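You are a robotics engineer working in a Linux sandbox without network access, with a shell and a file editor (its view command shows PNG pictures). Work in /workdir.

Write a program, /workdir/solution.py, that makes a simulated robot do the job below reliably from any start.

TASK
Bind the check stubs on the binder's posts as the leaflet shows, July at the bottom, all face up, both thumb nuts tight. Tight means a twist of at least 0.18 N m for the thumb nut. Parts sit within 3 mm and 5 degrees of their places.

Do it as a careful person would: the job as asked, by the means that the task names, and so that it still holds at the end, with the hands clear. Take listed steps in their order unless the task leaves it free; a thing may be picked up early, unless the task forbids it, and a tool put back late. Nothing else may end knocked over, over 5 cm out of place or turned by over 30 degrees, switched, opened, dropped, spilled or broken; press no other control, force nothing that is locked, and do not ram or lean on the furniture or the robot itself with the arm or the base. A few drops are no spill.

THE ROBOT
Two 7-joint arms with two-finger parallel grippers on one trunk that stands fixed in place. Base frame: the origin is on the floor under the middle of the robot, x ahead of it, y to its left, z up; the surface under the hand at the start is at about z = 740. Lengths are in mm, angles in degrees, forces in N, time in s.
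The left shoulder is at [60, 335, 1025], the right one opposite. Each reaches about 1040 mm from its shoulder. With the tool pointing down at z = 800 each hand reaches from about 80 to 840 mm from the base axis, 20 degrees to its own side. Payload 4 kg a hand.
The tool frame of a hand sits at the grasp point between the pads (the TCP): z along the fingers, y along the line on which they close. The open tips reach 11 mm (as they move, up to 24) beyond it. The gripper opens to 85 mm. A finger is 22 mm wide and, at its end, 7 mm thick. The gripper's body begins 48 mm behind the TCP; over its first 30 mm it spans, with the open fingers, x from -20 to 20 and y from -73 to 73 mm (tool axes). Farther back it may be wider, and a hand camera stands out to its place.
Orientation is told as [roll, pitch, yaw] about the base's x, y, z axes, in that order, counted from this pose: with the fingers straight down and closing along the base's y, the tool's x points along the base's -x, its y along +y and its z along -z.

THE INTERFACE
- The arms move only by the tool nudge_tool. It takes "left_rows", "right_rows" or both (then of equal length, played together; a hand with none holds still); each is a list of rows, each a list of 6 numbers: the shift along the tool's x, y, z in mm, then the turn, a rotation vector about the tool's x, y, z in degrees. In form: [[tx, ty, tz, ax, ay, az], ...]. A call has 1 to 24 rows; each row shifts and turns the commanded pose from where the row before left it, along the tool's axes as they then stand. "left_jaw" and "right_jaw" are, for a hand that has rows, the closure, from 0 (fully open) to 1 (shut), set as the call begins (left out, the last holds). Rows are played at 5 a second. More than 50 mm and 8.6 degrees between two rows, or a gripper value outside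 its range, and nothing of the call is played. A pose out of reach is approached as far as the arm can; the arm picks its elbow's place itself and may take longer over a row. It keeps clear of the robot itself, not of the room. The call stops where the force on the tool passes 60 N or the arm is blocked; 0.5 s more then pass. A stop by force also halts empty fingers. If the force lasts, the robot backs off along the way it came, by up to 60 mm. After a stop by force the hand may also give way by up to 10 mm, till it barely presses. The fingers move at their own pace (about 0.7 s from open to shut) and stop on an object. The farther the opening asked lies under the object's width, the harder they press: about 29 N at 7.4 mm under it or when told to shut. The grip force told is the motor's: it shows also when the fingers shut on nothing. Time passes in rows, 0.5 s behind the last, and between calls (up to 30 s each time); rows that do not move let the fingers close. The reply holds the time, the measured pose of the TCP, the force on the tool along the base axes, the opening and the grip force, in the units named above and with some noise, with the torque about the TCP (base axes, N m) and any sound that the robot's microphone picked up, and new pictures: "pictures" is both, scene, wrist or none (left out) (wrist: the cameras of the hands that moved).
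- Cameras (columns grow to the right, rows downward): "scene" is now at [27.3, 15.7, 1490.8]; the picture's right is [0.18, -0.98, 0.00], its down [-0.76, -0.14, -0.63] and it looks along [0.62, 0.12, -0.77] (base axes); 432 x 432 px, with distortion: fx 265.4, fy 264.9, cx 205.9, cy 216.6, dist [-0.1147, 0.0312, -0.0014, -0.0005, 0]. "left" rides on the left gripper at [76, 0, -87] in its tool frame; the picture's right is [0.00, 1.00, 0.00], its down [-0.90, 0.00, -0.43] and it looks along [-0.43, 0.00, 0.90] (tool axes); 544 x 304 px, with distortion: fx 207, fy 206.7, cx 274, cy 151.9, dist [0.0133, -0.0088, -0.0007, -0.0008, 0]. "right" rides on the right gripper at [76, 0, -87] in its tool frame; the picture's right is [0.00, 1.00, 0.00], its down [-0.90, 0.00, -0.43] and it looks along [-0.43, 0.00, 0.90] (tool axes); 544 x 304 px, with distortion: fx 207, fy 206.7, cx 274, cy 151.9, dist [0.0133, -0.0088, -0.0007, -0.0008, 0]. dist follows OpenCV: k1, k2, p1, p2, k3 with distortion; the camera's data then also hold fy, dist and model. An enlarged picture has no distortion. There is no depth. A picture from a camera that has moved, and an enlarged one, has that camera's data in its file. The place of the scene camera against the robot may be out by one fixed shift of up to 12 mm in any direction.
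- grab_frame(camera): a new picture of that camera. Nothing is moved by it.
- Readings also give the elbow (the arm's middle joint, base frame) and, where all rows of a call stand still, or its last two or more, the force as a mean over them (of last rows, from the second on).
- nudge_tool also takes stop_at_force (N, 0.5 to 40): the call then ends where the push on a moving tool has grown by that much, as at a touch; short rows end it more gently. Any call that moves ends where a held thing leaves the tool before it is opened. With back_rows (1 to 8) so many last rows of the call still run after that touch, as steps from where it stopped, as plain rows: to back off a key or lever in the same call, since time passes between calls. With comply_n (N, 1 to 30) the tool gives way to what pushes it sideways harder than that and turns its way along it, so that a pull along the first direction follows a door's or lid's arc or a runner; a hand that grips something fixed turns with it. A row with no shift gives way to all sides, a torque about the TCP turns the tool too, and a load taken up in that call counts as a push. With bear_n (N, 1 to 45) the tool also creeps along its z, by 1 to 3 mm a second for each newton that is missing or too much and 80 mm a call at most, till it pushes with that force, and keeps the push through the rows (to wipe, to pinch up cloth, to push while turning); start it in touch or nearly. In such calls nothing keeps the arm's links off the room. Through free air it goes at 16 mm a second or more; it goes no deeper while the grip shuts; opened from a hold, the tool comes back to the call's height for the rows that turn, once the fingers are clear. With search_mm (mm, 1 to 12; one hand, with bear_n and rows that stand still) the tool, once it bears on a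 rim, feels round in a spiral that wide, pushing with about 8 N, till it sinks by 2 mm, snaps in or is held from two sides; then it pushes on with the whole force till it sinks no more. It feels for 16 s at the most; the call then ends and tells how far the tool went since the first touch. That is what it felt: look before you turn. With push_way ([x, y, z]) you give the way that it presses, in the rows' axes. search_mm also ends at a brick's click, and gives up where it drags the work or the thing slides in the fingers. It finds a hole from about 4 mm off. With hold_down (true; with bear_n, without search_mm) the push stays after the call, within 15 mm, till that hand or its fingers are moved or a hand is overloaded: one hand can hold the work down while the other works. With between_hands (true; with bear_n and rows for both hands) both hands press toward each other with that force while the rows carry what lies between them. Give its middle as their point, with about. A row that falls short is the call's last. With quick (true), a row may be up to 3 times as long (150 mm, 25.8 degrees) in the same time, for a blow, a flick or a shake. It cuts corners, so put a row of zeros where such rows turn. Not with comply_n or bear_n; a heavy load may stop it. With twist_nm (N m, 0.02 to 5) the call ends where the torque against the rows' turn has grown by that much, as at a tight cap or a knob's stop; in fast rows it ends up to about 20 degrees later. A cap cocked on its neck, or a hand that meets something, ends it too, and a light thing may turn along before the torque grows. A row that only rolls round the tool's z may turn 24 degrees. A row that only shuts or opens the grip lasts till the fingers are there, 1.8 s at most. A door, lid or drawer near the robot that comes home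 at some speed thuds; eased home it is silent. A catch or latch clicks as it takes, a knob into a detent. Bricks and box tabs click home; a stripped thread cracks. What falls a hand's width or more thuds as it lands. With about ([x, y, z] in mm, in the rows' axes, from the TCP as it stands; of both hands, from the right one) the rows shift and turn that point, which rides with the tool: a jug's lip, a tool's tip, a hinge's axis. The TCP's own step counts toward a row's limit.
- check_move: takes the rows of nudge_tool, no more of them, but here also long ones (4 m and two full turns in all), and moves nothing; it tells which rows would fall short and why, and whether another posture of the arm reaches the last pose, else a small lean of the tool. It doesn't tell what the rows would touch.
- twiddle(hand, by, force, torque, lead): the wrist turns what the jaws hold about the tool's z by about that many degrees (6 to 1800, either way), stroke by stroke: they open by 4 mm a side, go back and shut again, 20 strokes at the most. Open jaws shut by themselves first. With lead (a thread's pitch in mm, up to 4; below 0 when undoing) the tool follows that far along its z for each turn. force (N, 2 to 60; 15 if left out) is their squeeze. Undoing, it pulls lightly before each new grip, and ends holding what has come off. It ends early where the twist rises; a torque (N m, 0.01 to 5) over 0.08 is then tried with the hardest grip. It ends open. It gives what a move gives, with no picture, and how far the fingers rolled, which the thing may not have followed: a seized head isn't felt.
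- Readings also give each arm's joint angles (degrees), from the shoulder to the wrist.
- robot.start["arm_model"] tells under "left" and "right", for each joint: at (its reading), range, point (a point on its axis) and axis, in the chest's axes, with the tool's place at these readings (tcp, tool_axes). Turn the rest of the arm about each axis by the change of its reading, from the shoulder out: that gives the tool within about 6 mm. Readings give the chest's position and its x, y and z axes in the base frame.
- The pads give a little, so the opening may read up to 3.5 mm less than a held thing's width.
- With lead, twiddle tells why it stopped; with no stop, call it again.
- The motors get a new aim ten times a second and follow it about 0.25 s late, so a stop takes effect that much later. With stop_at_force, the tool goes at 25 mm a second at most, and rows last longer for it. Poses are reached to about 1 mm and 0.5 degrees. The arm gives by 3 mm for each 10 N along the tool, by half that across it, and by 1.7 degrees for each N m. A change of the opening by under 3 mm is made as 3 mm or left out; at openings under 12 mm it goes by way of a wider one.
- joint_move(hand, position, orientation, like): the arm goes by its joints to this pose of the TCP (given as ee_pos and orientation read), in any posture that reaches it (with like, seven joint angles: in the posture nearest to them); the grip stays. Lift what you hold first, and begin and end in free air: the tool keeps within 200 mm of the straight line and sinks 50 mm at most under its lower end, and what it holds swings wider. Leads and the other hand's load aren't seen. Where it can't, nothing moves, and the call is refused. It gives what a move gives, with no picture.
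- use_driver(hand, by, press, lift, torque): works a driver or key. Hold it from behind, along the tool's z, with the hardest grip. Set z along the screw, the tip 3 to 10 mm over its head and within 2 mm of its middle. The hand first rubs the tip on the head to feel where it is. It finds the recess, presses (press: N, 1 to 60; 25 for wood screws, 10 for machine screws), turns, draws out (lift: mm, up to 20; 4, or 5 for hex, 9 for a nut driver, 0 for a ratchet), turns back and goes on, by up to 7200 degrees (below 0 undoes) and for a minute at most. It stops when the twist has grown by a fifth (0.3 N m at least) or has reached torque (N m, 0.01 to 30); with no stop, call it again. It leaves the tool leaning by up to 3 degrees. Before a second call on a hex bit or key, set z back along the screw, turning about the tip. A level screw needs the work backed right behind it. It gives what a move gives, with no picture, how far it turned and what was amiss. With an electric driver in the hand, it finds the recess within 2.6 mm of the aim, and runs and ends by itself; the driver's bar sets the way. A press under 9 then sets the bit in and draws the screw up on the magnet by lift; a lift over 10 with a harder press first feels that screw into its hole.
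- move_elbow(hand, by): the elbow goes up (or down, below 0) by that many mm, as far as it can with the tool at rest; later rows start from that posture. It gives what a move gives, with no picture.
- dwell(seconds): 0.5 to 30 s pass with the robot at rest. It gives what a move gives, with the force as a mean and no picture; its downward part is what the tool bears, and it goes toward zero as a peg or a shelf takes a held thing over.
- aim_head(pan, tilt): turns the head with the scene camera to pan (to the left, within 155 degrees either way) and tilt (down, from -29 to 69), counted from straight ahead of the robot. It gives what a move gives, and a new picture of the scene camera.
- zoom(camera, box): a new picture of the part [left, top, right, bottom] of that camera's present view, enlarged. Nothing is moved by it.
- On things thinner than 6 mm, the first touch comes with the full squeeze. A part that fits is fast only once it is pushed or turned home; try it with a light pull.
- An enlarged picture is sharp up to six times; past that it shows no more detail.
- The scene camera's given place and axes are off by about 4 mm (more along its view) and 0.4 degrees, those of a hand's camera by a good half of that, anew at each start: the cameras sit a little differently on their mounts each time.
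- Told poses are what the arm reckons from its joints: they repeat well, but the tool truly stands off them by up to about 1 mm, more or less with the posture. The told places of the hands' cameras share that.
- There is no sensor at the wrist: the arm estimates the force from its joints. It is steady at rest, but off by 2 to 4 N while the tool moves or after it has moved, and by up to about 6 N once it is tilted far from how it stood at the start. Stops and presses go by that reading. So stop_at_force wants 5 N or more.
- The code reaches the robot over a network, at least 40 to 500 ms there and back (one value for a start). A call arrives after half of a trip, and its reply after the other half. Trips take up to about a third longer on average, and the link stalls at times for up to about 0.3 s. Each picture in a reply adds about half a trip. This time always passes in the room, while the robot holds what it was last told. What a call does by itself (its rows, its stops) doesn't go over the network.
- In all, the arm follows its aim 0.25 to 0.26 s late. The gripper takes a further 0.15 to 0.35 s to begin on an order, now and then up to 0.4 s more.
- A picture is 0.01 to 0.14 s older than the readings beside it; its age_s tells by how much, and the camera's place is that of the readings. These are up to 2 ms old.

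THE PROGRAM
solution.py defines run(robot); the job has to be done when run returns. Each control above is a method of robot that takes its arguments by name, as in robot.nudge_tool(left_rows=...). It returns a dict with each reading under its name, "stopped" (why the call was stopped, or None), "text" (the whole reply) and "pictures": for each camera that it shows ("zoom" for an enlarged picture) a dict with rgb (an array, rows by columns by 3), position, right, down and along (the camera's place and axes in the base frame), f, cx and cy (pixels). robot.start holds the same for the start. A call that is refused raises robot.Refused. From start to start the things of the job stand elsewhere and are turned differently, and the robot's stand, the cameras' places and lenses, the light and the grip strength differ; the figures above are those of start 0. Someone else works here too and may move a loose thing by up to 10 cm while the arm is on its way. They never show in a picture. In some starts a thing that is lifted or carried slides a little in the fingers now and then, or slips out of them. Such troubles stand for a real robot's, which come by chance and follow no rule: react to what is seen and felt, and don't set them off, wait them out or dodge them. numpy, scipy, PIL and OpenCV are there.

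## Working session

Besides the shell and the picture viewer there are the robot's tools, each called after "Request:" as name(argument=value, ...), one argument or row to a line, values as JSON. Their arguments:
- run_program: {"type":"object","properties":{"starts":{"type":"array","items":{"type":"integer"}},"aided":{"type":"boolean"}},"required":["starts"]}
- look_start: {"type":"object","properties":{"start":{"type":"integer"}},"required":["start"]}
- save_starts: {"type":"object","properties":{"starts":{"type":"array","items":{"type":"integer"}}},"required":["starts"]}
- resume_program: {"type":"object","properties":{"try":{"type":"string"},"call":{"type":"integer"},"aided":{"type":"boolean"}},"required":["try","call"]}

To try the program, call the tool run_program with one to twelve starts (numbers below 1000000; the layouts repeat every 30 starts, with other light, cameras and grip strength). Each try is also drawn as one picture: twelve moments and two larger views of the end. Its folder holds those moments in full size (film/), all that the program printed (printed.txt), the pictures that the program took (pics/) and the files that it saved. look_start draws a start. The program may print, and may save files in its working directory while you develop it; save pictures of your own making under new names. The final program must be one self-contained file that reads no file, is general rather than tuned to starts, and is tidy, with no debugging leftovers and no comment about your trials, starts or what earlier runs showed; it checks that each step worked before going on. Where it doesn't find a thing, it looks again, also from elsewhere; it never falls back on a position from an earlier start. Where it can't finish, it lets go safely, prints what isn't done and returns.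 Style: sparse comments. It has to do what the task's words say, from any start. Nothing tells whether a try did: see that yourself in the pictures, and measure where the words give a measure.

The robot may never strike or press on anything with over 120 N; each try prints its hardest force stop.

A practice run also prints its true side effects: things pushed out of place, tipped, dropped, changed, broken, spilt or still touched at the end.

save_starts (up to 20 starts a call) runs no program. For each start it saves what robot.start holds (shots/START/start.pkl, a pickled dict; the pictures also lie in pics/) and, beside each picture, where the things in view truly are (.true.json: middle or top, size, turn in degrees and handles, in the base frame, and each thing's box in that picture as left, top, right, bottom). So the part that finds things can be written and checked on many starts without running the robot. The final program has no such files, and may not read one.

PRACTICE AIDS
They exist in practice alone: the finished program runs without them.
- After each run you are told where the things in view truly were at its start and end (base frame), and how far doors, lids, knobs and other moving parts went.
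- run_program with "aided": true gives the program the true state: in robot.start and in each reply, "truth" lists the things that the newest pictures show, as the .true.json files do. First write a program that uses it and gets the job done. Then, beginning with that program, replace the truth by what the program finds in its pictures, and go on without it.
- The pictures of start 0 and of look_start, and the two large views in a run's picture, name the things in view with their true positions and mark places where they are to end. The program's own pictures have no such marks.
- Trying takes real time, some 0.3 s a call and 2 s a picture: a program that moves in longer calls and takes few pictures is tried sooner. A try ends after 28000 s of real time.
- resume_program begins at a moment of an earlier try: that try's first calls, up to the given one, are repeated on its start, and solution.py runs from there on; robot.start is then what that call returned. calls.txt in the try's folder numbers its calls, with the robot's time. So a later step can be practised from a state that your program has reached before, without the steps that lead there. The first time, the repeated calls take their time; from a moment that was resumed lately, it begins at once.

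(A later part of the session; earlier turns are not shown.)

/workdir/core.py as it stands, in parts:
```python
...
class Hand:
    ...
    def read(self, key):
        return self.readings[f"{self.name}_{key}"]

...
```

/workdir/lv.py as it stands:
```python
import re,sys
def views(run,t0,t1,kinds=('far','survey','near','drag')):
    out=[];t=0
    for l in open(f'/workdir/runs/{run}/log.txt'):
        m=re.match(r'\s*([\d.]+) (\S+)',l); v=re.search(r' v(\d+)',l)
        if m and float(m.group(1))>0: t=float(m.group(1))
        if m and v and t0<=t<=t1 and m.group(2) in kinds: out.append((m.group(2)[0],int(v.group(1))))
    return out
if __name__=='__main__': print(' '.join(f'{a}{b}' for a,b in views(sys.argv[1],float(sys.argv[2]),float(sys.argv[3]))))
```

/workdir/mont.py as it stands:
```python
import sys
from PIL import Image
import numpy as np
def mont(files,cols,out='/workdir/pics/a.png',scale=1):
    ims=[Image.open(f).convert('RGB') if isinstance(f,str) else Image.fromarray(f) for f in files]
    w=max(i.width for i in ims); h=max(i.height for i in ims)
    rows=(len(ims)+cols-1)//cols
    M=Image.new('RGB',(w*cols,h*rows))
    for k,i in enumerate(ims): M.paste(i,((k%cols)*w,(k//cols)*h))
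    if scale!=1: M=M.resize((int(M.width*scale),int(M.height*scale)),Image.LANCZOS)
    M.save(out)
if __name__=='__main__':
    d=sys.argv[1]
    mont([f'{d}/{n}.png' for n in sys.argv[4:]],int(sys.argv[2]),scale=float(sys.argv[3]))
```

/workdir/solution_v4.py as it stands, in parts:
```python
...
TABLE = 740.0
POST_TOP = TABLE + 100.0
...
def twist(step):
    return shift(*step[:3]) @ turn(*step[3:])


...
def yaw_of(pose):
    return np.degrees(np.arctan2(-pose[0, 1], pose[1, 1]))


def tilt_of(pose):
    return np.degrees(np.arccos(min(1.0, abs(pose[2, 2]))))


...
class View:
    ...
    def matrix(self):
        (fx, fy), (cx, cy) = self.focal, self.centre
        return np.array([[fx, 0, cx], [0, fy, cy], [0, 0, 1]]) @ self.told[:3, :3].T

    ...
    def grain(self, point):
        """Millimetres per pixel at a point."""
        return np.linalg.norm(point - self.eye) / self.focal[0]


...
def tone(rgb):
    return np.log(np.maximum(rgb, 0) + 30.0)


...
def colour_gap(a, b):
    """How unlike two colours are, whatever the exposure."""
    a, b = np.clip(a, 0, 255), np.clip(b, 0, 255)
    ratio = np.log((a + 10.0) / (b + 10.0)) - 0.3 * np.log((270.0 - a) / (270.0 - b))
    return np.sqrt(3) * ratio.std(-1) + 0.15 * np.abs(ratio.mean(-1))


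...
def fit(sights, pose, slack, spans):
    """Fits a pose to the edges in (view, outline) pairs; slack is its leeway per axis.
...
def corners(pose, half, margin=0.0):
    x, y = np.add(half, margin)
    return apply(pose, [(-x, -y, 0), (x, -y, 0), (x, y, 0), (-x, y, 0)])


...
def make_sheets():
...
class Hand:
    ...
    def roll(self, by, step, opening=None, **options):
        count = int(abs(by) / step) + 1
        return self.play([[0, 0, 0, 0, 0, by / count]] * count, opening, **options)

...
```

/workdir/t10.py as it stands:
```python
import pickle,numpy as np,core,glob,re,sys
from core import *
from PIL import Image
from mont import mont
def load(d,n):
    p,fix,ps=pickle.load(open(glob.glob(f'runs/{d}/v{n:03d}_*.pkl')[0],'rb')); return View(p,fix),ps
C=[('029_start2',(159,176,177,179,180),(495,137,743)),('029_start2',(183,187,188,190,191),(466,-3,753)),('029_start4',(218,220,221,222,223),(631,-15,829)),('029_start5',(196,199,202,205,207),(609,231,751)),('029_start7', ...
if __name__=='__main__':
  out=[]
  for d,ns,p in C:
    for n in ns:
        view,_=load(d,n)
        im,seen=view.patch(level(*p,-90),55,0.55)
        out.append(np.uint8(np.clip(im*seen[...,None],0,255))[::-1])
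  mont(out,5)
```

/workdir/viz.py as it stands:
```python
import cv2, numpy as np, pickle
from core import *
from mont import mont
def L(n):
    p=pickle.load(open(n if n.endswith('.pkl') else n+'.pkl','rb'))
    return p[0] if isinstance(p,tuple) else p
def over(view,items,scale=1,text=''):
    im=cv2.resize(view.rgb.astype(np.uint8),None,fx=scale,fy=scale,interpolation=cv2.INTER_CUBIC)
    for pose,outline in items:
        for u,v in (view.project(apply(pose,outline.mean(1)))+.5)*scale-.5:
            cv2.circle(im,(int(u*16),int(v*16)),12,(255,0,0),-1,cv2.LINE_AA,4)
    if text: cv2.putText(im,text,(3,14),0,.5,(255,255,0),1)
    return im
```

```bash
cd /workdir && cat > t30.py <<'E'
import glob,re
for f in sorted(glob.glob('runs/03[0-3]_*/log.txt')):
    L=open(f).read().split('\n'); name=''
    for i,l in enumerate(L):
        m=re.match(r'\s*([\d.]+) far (\w+)',l)
        if m: name=m.group(2)
        if re.match(r'\s*[\d.]+ drag',l):
            nx=next((x for x in L[i:i+60] if re.match(r'\s*[\d.]+ near \[',x)),'')
            g=re.findall(r'\[([^\]]*)\]',l); h=re.findall(r'\[([^\]]*)\]',nx)
            a=[float(v) for v in g[0].split()]; s=[float(v) for v in g[1].split()]
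            b=[float(v) for v in h[0].split()] if h else [0]*5
            print(f[5:16],l.split()[0],name[:4],'z%.0f t%.0f'%(a[2],a[4]),'step %.0f %.0f'%tuple(s[:2]),'got %.0f %.0f t%.0f'%(b[0]-a[0],b[1]-a[1],b[4]),'clear' if 'True' in l else 'NOT')
E
python t30.py
```

```text
030_start4/ 449.4 Augu z766 t13 step 10 17 got 1 18 t15 NOT
030_start4/ 451.5 Augu z789 t0 step -2 -2 got -9 -1 t15 NOT
030_start4/ 540.1 Augu z766 t13 step 17 -10 got 15 -9 t6 NOT
030_start4/ 542.1 Augu z789 t0 step -0 1 got -2 -3 t6 NOT
030_start4/ 838.0 thir z742 t0 step -0 -90 got 1 -23 t3 NOT
030_start4/ 842.9 thir z766 t0 step 1 7 got 2 65 t3 NOT
030_start4/ 1012.3 thir z742 t0 step -0 -70 got 4 4 t4 NOT
030_start4/ 1016.3 thir z766 t0 step 2 8 got 4 72 t4 NOT
030_start4/ 1134.5 thir z742 t0 step 14 14 got 6 7 t4 NOT
030_start4/ 1136.6 thir z765 t0 step -2 -1 got -8 -4 t4 NOT
030_start4/ 1401.4 Nove z750 t0 step 23 87 got 18 58 t1 NOT
030_start4/ 1406.1 Nove z776 t8 step -0 -4 got -5 -32 t1 NOT
030_start4/ 1613.2 cove z748 t9 step -70 0 got -68 -9 t0 NOT
030_start4/ 1617.3 cove z764 t0 step 3 0 got -2 -13 t0 NOT
030_start4/ 1676.7 cove z748 t10 step -70 0 got -67 -9 t0 NOT
030_start4/ 1680.9 cove z764 t0 step 2 -1 got -1 -13 t0 NOT
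030_start4/ 1740.3 cove z748 t10 step -87 -23 got -67 -9 t0 NOT
030_start4/ 1745.3 cove z764 t0 step 2 1 got 18 12 t0 NOT
030_start4/ 1803.4 cove z743 t0 step -50 0 got -47 -2 t0 NOT
030_start4/ 1806.5 cove z768 t0 step 2 0 got 1 -4 t0 NOT
030_start4/ 2166.7 wash z763 t81 step -30 18 got -123 64 t2 NOT
030_start4/ 2169.4 wash z776 t11 step -1 -2 got -91 50 t2 NOT
030_start4/ 2204.8 wash z748 t86 step -43 25 got -130 66 t2 NOT
030_start4/ 2207.9 wash z783 t13 step -2 -2 got -86 45 t2 NOT
030_start4/ 2621.9 thum z745 t88 step -35 -35 got -28 21 t90 NOT
030_start4/ 2625.3 thum z782 t11 step -1 -1 got 9 62 t90 NOT
030_start4/ 2654.3 thum z764 t88 step -35 -61 got -14 87 t90 NOT
030_start4/ 2658.3 thum z765 t8 step 1 2 got 20 145 t90 NOT
030_start4/ 2687.0 thum z753 t87 step -20 0 got -8 178 t90 NOT
030_start4/ 2689.1 thum z774 t1 step -0 -0 got 12 172 t90 NOT
030_start7/ 786.9 Nove z758 t9 step 78 -45 got 40 -15 t0 NOT
030_start7/ 792.0 Nove z775 t0 step -3 -0 got -41 28 t0 NOT
030_start7/ 856.5 Nove z752 t0 step 35 -35 got 7 -4 t0 NOT
030_start7/ 859.9 Nove z775 t0 step -4 2 got -31 30 t0 NOT
030_start7/ 979.0 Nove z750 t0 step -0 -50 got -0 -0 t0 NOT
030_start7/ 982.3 Nove z771 t0 step -1 -2 got -4 51 t0 NOT
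030_start7/ 1129.0 Nove z751 t0 step -0 -50 got -0 0 t0 NOT
030_start7/ 1132.2 Nove z771 t0 step -3 -1 got -3 50 t0 NOT
030_start7/ 1235.6 Nove z751 t0 step -0 -50 got -0 -0 t0 NOT
030_start7/ 1239.0 Nove z770 t0 step -2 1 got -3 49 t0 NOT
030_start7/ 1386.2 Nove z750 t0 step -0 -50 got 0 -0 t0 NOT
030_start7/ 1389.3 Nove z770 t0 step 0 -2 got -2 50 t0 NOT
030_start7/ 1694.2 cove z754 t0 step 13 -48 got 12 -35 t12 NOT
030_start7/ 1697.5 cove z778 t0 step -1 -2 got -4 13 t12 NOT
030_start7/ 1728.7 cove z754 t0 step 13 -48 got 8 -17 t12 NOT
030_start7/ 1731.9 cove z774 t0 step -1 -1 got -7 31 t12 NOT
030_start7/ 1858.1 cove z754 t12 step -0 -20 got 0 -2 t12 NOT
030_start7/ 1860.3 cove z776 t0 step -2 1 got -2 18 t12 NOT
030_start7/ 1955.3 cove z754 t12 step -0 -35 got 0 -0 t12 NOT
030_start7/ 1958.1 cove z772 t0 step -1 -2 got -2 34 t12 NOT
030_start7/ 2053.2 cove z754 t12 step -0 -35 got 0 -0 t12 NOT
030_start7/ 2055.8 cove z773 t0 step -1 1 got -3 34 t12 NOT
030_start7/ 2151.0 cove z754 t12 step -0 -35 got 0 -0 t12 NOT
030_start7/ 2153.9 cove z772 t0 step -3 -2 got -2 36 t12 NOT
030_start8/ 188.7 July z763 t15 step -17 10 got -5 -0 t1 NOT
030_start8/ 190.5 July z787 t0 step 1 -3 got 11 -13 t1 NOT
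030_start8/ 328.2 July z764 t13 step -19 5 got -17 4 t1 NOT
030_start8/ 330.2 July z787 t0 step 3 -3 got 1 2 t1 NOT
030_start8/ 711.6 Nove z752 t0 step -48 13 got -95 33 t0 NOT
030_start8/ 714.7 Nove z775 t0 step 3 -2 got -47 15 t0 NOT
030_start8/ 938.2 cove z743 t0 step -35 0 got -32 0 t0 NOT
030_start8/ 940.8 cove z768 t0 step 2 -2 got 1 2 t0 NOT
030_start9/ 695.2 Nove z751 t0 step -35 -35 got -32 -31 t0 NOT
030_start9/ 698.5 Nove z775 t0 step 1 4 got -2 8 t0 NOT
030_start9/ 935.1 cove z750 t6 step 9 34 got 10 33 t9 NOT
030_start9/ 937.8 cove z779 t0 step -1 -1 got -3 2 t9 NOT
031_start11 307.9 Octo z762 t13 step 0 15 got -3 15 t12 clear
031_start11 366.6 Octo z761 t14 step 15 3 got 13 3 t1 clear
031_start11 607.2 four z756 t0 step 15 0 got 4 0 t0 clear
031_start11 702.9 four z756 t0 step 15 0 got 7 0 t13 clear
031_start11 802.0 four z754 t13 step 15 3 got 6 1 t11 clear
031_start15 449.1 four z751 t10 step 13 8 got 1 0 t11 clear
031_start15 505.1 four z751 t10 step 13 8 got 0 0 t11 clear
031_start15 561.6 four z751 t10 step 13 8 got -468 304 t0 clear
032_start20 530.4 cove z821 t0 step -8 -13 got -17 -53 t9 clear
032_start20 572.0 cove z749 t9 step -74 13 got -57 11 t0 clear
033_start23 294.4 thir z748 t10 step -55 0 got -8 3 t9 clear
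033_start23 332.7 thir z747 t9 step -12 10 got -2 2 t2 clear
033_start23 424.5 thir z747 t10 step -12 10 got -1 1 t0 clear
033_start23 518.9 thir z748 t12 step 52 19 got 16 7 t13 clear
033_start23 612.8 thir z744 t7 step 52 19 got 18 5 t12 clear
033_start23 651.1 thir z745 t12 step -14 -5 got -2 -1 t8 clear
033_start23 688.2 thir z744 t8 step 74 13 got 35 3 t16 clear
033_start23 781.6 thir z743 t11 step 0 15 got 1 -1 t18 clear
033_start23 872.4 thir z750 t19 step 12 -10 got 5 -1 t8 clear
033_start23 909.7 thir z742 t8 step 0 40 got -0 2 t18 clear
033_start23 1787.6 thum z807 t55 step -14 -5 got -567 41 t0 NOT
033_start26 561.9 four z751 t7 step 38 -65 got 21 -40 t2 clear
033_start27 194.5 July z761 t0 step 25 -4 got -1 0 t1 clear
033_start28 409.6 Sept z764 t38 step 15 -3 got -1 -0 t38 clear
033_start28 459.5 Sept z764 t38 step 13 -8 got -0 -0 t38 clear
033_start28 509.0 Sept z764 t38 step 15 0 got -0 -1 t38 clear
033_start28 558.8 Sept z765 t38 step -19 -52 got -9 -25 t39 clear
033_start28 610.1 Sept z765 t39 step -12 -22 got -2 -0 t40 clear
033_start28 659.8 Sept z765 t40 step -16 -19 got -3 -0 t40 clear
033_start28 712.7 Sept z765 t40 step 25 -4 got -1 -0 t41 clear
033_start28 762.5 Sept z765 t41 step -14 -38 got -0 -0 t41 clear
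033_start28 813.5 Sept z765 t41 step 15 0 got -0 0 t42 clear
033_start28 863.7 Sept z765 t42 step 26 70 got 8 36 t44 clear
033_start28 916.9 Sept z768 t44 step 12 10 got 11 -3 t21 clear
033_start28 962.1 Sept z760 t21 step 54 10 got 3 -1 t9 clear
033_start28 1009.4 Sept z755 t9 step 74 -13 got 5 -2 t0 clear
033_start28 1094.1 Sept z751 t0 step 48 58 got 48 53 t1 clear
033_start28 1440.1 Dece z759 t6 step -39 -7 got -34 -4 t6 clear
033_start31 205.9 July z761 t0 step 25 0 got 3 -0 t1 clear
033_start31 1684.1 cove z743 t0 step 39 7 got 36 7 t0 clear
033_start31 2946.9 thum z768 t50 step -5 14 got -7 -2 t14 NOT
033_start31 2980.7 thum z799 t14 step 13 8 got -402 -12 t0 NOT
033_start31 3342.3 thum z772 t53 step -12 -10 got -3 -3 t4 NOT
033_start31 3398.6 thum z801 t0 step -70 26 got -401 -12 t0 NOT
033_start32 412.4 Octo z758 t7 step -55 0 got -49 0 t6 clear
```

```bash
cd /workdir && python lv.py 033_start28 380 1100; python lv.py 033_start23 250 950; python - <<'E'
import re,glob
from mont import mont
from lv import views
fs=[]
for run,a,b,ks in (('033_start28',380,1100,(0,3,9,11)),('033_start23',250,950,(0,1,3,6))):
    v=[n for k,n in views(run,a,b,('drag',))]
    fs+=[glob.glob(f'runs/{run}/v{v[k]:03d}_*.jpg')[0] for k in ks]
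mont(fs,3)
E
```

```text
s57 f58 n59 d60 f64 n65 d66 f70 n71 d72 f76 n77 d78 f82 n83 d84 f88 n89 d90 f95 n96 d97 f101 n102 d103 f107 n108 d109 f113 n114 d115 f119 n120 d121 f125 n126 d127 f131 n132 d133 f137 s138 f139 f140 n141 d142
s53 f54 n55 f59 n60 d61 f65 n66 d67 f71 n72 f76 n77 f81 n82 d83 f87 n88 f93 n94 f98 n99 d100 f104 n105 f109 n110 f114 n115 d116 f120 n121 d122 f126 n127 d128 f132 n133 f137 n138 f142 n143 d144 f148 n149 f153 n154 f158 n159 d160 f164 n165 d166 f170 n171
```

View /workdir/pics/a.png

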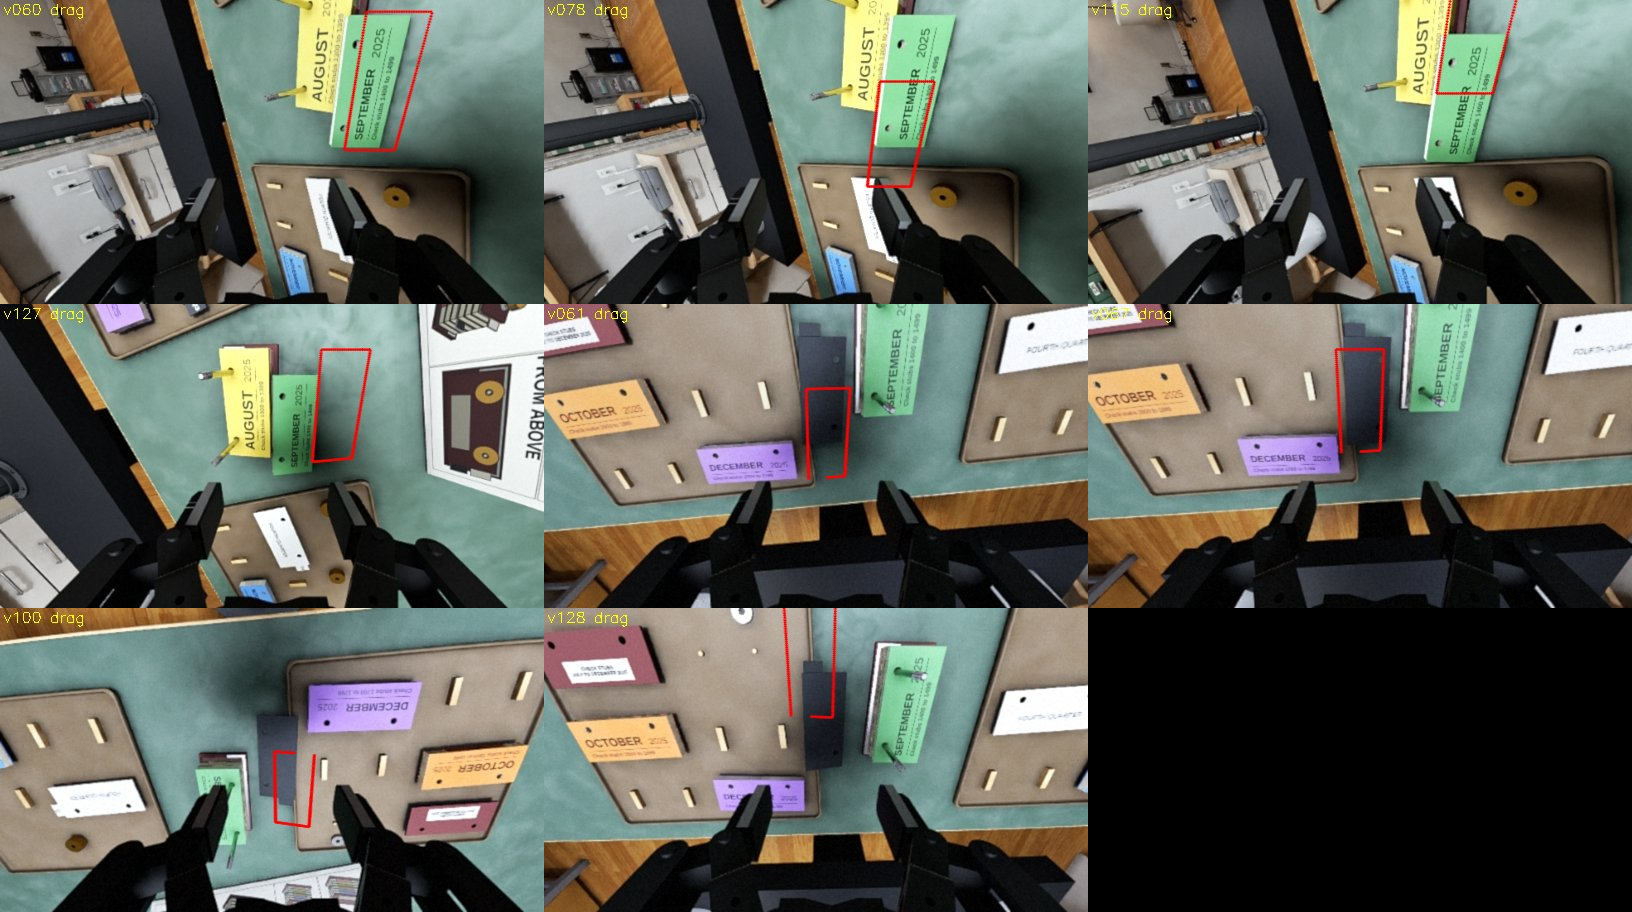

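```bash
cd /workdir; cat tr.py
```

```text
import json,sys,pickle
def truth(s):
    out=[]
    for c in ['scene','left','right']:
        d=json.load(open(f'/workdir/shots/{s}/pics/000_{c}.true.json'))
        for t in d['things']:
            t={k:v for k,v in t.items() if k!='box'}
            if t not in out: out.append(t)
    return out
if __name__=='__main__':
    for s in map(int,sys.argv[1:]):
        d=pickle.load(open(f'shots/{s}/start.pkl','rb'))
        print('---',s,d['left_ee_pos'],d['right_ee_pos'],d['chest position'],d['head pan, tilt'])
        for t in sorted(truth(s),key=lambda t:t['name']):
            print('  ',t['name'][:22].ljust(22),t['centre'],t['size'],t['yaw'],t['tilt'],t['foot_top_z'],{k:v for k,v in t.items() if k not in('name','centre','size','yaw','tilt','foot_top_z')} or '')
```

```bash
cd /workdir && cat > t31.py <<'E'
import time
from t10 import *
from viz import over
core.note=lambda *a,**k:None
def find_slanted(view, sheet, colour):
    """Poses of a sheet in any attitude, from the corners of plain patches of its colour."""
    smooth = cv2.GaussianBlur(tone(view.rgb), (0, 0), 0.8)
    slope = np.linalg.norm(np.gradient(smooth, axis=(0, 1)), axis=(0, 3))
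    gap = colour_gap(view.rgb, colour)
    camera = view.matrix() @ view.told[:3, :3]
    model, found = corners(np.eye(4), sheet.half), []
    for limit, steep in ((0.2, 0.1), (0.35, 0.06), (0.5, 0.04), (0.5, 0.1)):
        labels, _ = ndimage.label((gap < limit) & (slope < steep))
        sizes = np.bincount(labels.ravel())
        for label in 1 + np.argsort(-sizes[1:])[:6]:
            outer = cv2.convexHull(np.argwhere(ndimage.binary_dilation(labels == label))[:, ::-1].astype(np.float32))
            if sizes[label] < 500 or len(outer) < 5:
                continue
            quad = cv2.approxPolyN(outer, 4).reshape(-1, 2)[::-1]
            for k in (0, 1):
                _, turns, shifts, errors = cv2.solvePnPGeneric(model, np.roll(quad, k, 0), camera, np.array(view.dist, float), flags=cv2.SOLVEPNP_IPPE)
                for spin, place, error in zip(turns, shifts, errors):
                    pose = view.pose @ twist(np.r_[place.ravel(), np.degrees(spin.ravel())])
                    if TABLE - 60 < pose[2, 3] < POST_TOP + 60 and error[0] * view.grain(pose[:3, 3]) < 12:
                        pose, quality = fit([(view, sheet.border[sheet.border[:,0,0]**2<1e9])], pose, (15, 15, 30, 15, 15, 10), (8, 5, 3, 2, 1))
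                        found.append((quality, pose, limit, steep, float(error[0])))
    return sorted(found,key=first)[::-1]
S=make_sheets(); out=[]
CASES=(('033_start32',7,(113,116,114,125),(439,48,787,48)),('033_start27',3,(100,96),(413,117,794,43)),('033_start31',5,(104,103,105),(424,76,798,64)),('033_start28',2,(57,60,78),None),('033_start23',3,(53,61),None))
if __name__=='__main__':
  for run,k,ns,true in CASES:
    for n in ns:
        view,_=load(run,n); t=time.time()
        f=find_slanted(view,S[k],S[k].colour)
        print(run,n,true,view.size,'%.1fs'%(time.time()-t),len(f))
        for q,p,*r in f[:3]: print('   %.2f'%q,np.round(p[:3,3]),round(yaw_of(p)),round(tilt_of(p)),'up %.2f'%p[2,2],np.round(r,2))
        im=over(view,[(p,S[k].border) for q,p,*r in f[:1]])
        out.append(cv2.resize(im,(544,int(544*im.shape[0]/im.shape[1])))[:330])
  mont(out,4)
E
python t31.py
```

```text
033_start32 113 (439, 48, 787, 48) [1458  836] 0.7s 2
   0.87 [419.  47. 824.] 33 61 up 0.48 [0.2  0.1  3.58]
   0.78 [442.  48. 784.] 51 47 up 0.69 [0.2  0.1  4.81]
033_start32 116 (439, 48, 787, 48) [915 442] 0.3s 19
   0.91 [449.  53. 805.] 57 48 up 0.67 [0.5  0.04 2.58]
   0.91 [450.  53. 808.] 56 48 up 0.67 [0.35 0.06 2.86]
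   0.88 [451.  53. 810.] 56 48 up 0.67 [0.5  0.1  2.24]
033_start32 114 (439, 48, 787, 48) [544 307] 0.3s 18
   0.82 [439.  50. 792.] -124 47 up 0.68 [0.5  0.04 6.11]
   0.82 [439.  50. 792.] -124 47 up 0.68 [0.35 0.06 6.15]
   0.81 [439.  50. 792.] -124 47 up 0.68 [0.5  0.1  4.85]
033_start32 125 (439, 48, 787, 48) [544 307] 0.4s 25
   0.80 [481. -12. 807.] -26 74 up 0.27 [ 0.35  0.06 16.04]
   0.78 [475. -14. 824.] -15 64 up 0.44 [ 0.5   0.1  10.02]
   0.71 [436.  47. 762.] 63 46 up 0.69 [ 0.5   0.04 13.33]
033_start27 100 (413, 117, 794, 43) [950 424] 0.3s 18
   0.95 [417. 115. 797.] -48 42 up 0.74 [0.35 0.06 0.82]
   0.94 [593. -66. 903.] -163 85 up 0.08 [ 0.2   0.1  11.01]
   0.86 [ 470. -130.  781.] 98 8 up 0.99 [0.5  0.04 3.38]
033_start27 96 (413, 117, 794, 43) [544 307] 0.3s 20
   0.92 [418. 114. 798.] -48 43 up 0.73 [0.5  0.04 2.51]
   0.91 [418. 114. 798.] -48 42 up 0.74 [0.35 0.06 1.67]
   0.69 [395. 160. 821.] -11 62 up -0.48 [0.35 0.06 5.34]
033_start31 104 (424, 76, 798, 64) [998 384] 0.3s 16
   0.98 [426.  79. 805.] -93 64 up 0.45 [0.35 0.06 1.57]
   0.97 [426.  79. 805.] -93 64 up 0.45 [0.5 0.1 0.5]
   0.97 [426.  79. 805.] -93 64 up 0.45 [0.2  0.1  0.18]
033_start31 103 (424, 76, 798, 64) [544 307] 0.1s 2
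   0.63 [412.  92. 742.] -60 70 up -0.35 [0.5  0.1  7.81]
   0.63 [409.  95. 739.] -67 60 up 0.51 [0.5  0.1  7.23]
033_start31 105 (424, 76, 798, 64) [544 307] 0.1s 6
   1.00 [425.  81. 801.] 87 64 up 0.44 [0.2  0.1  1.94]
   1.00 [425.  81. 801.] 87 64 up 0.44 [0.5  0.04 1.13]
   1.00 [425.  81. 801.] 87 64 up 0.44 [0.35 0.06 1.14]
033_start28 57 None [988 424] 0.2s 10
   0.99 [528. -36. 764.] 75 38 up 0.79 [0.5  0.04 0.36]
   0.99 [528. -36. 764.] 75 38 up 0.79 [0.2  0.1  0.59]
   0.99 [528. -36. 764.] 75 38 up 0.79 [0.35 0.06 0.41]
033_start28 60 None [544 304] 0.1s 7
   0.99 [528. -35. 765.] 75 38 up 0.78 [0.5  0.04 0.65]
   0.99 [528. -35. 765.] 75 38 up 0.78 [0.35 0.06 0.43]
   0.99 [528. -35. 765.] 75 38 up 0.78 [0.2  0.1  0.52]
033_start28 78 None [544 304] 0.1s 7
   0.99 [526. -36. 765.] 75 39 up 0.77 [0.2  0.1  0.67]
   0.99 [526. -36. 765.] 75 39 up 0.77 [0.5  0.04 0.57]
   0.79 [521. -34. 753.] 75 1 up 1.00 [0.5  0.04 4.26]
033_start23 53 None [949 441] 0.3s 10
   0.83 [ 524. -230.  779.] 92 10 up 0.98 [0.5  0.04 2.97]
   0.82 [ 524. -230.  779.] 92 10 up 0.98 [0.5  0.1  3.06]
   0.73 [435.  47. 882.] 62 85 up 0.08 [0.35 0.06 5.96]
033_start23 61 None [544 304] 0.2s 17
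   0.88 [492.  25. 759.] -5 18 up 0.95 [0.35 0.06 1.79]
   0.85 [491.  26. 752.] -6 16 up 0.96 [0.35 0.06 5.55]
   0.65 [355.  33. 896.] 84 7 up 0.99 [0.2  0.1  1.65]
```

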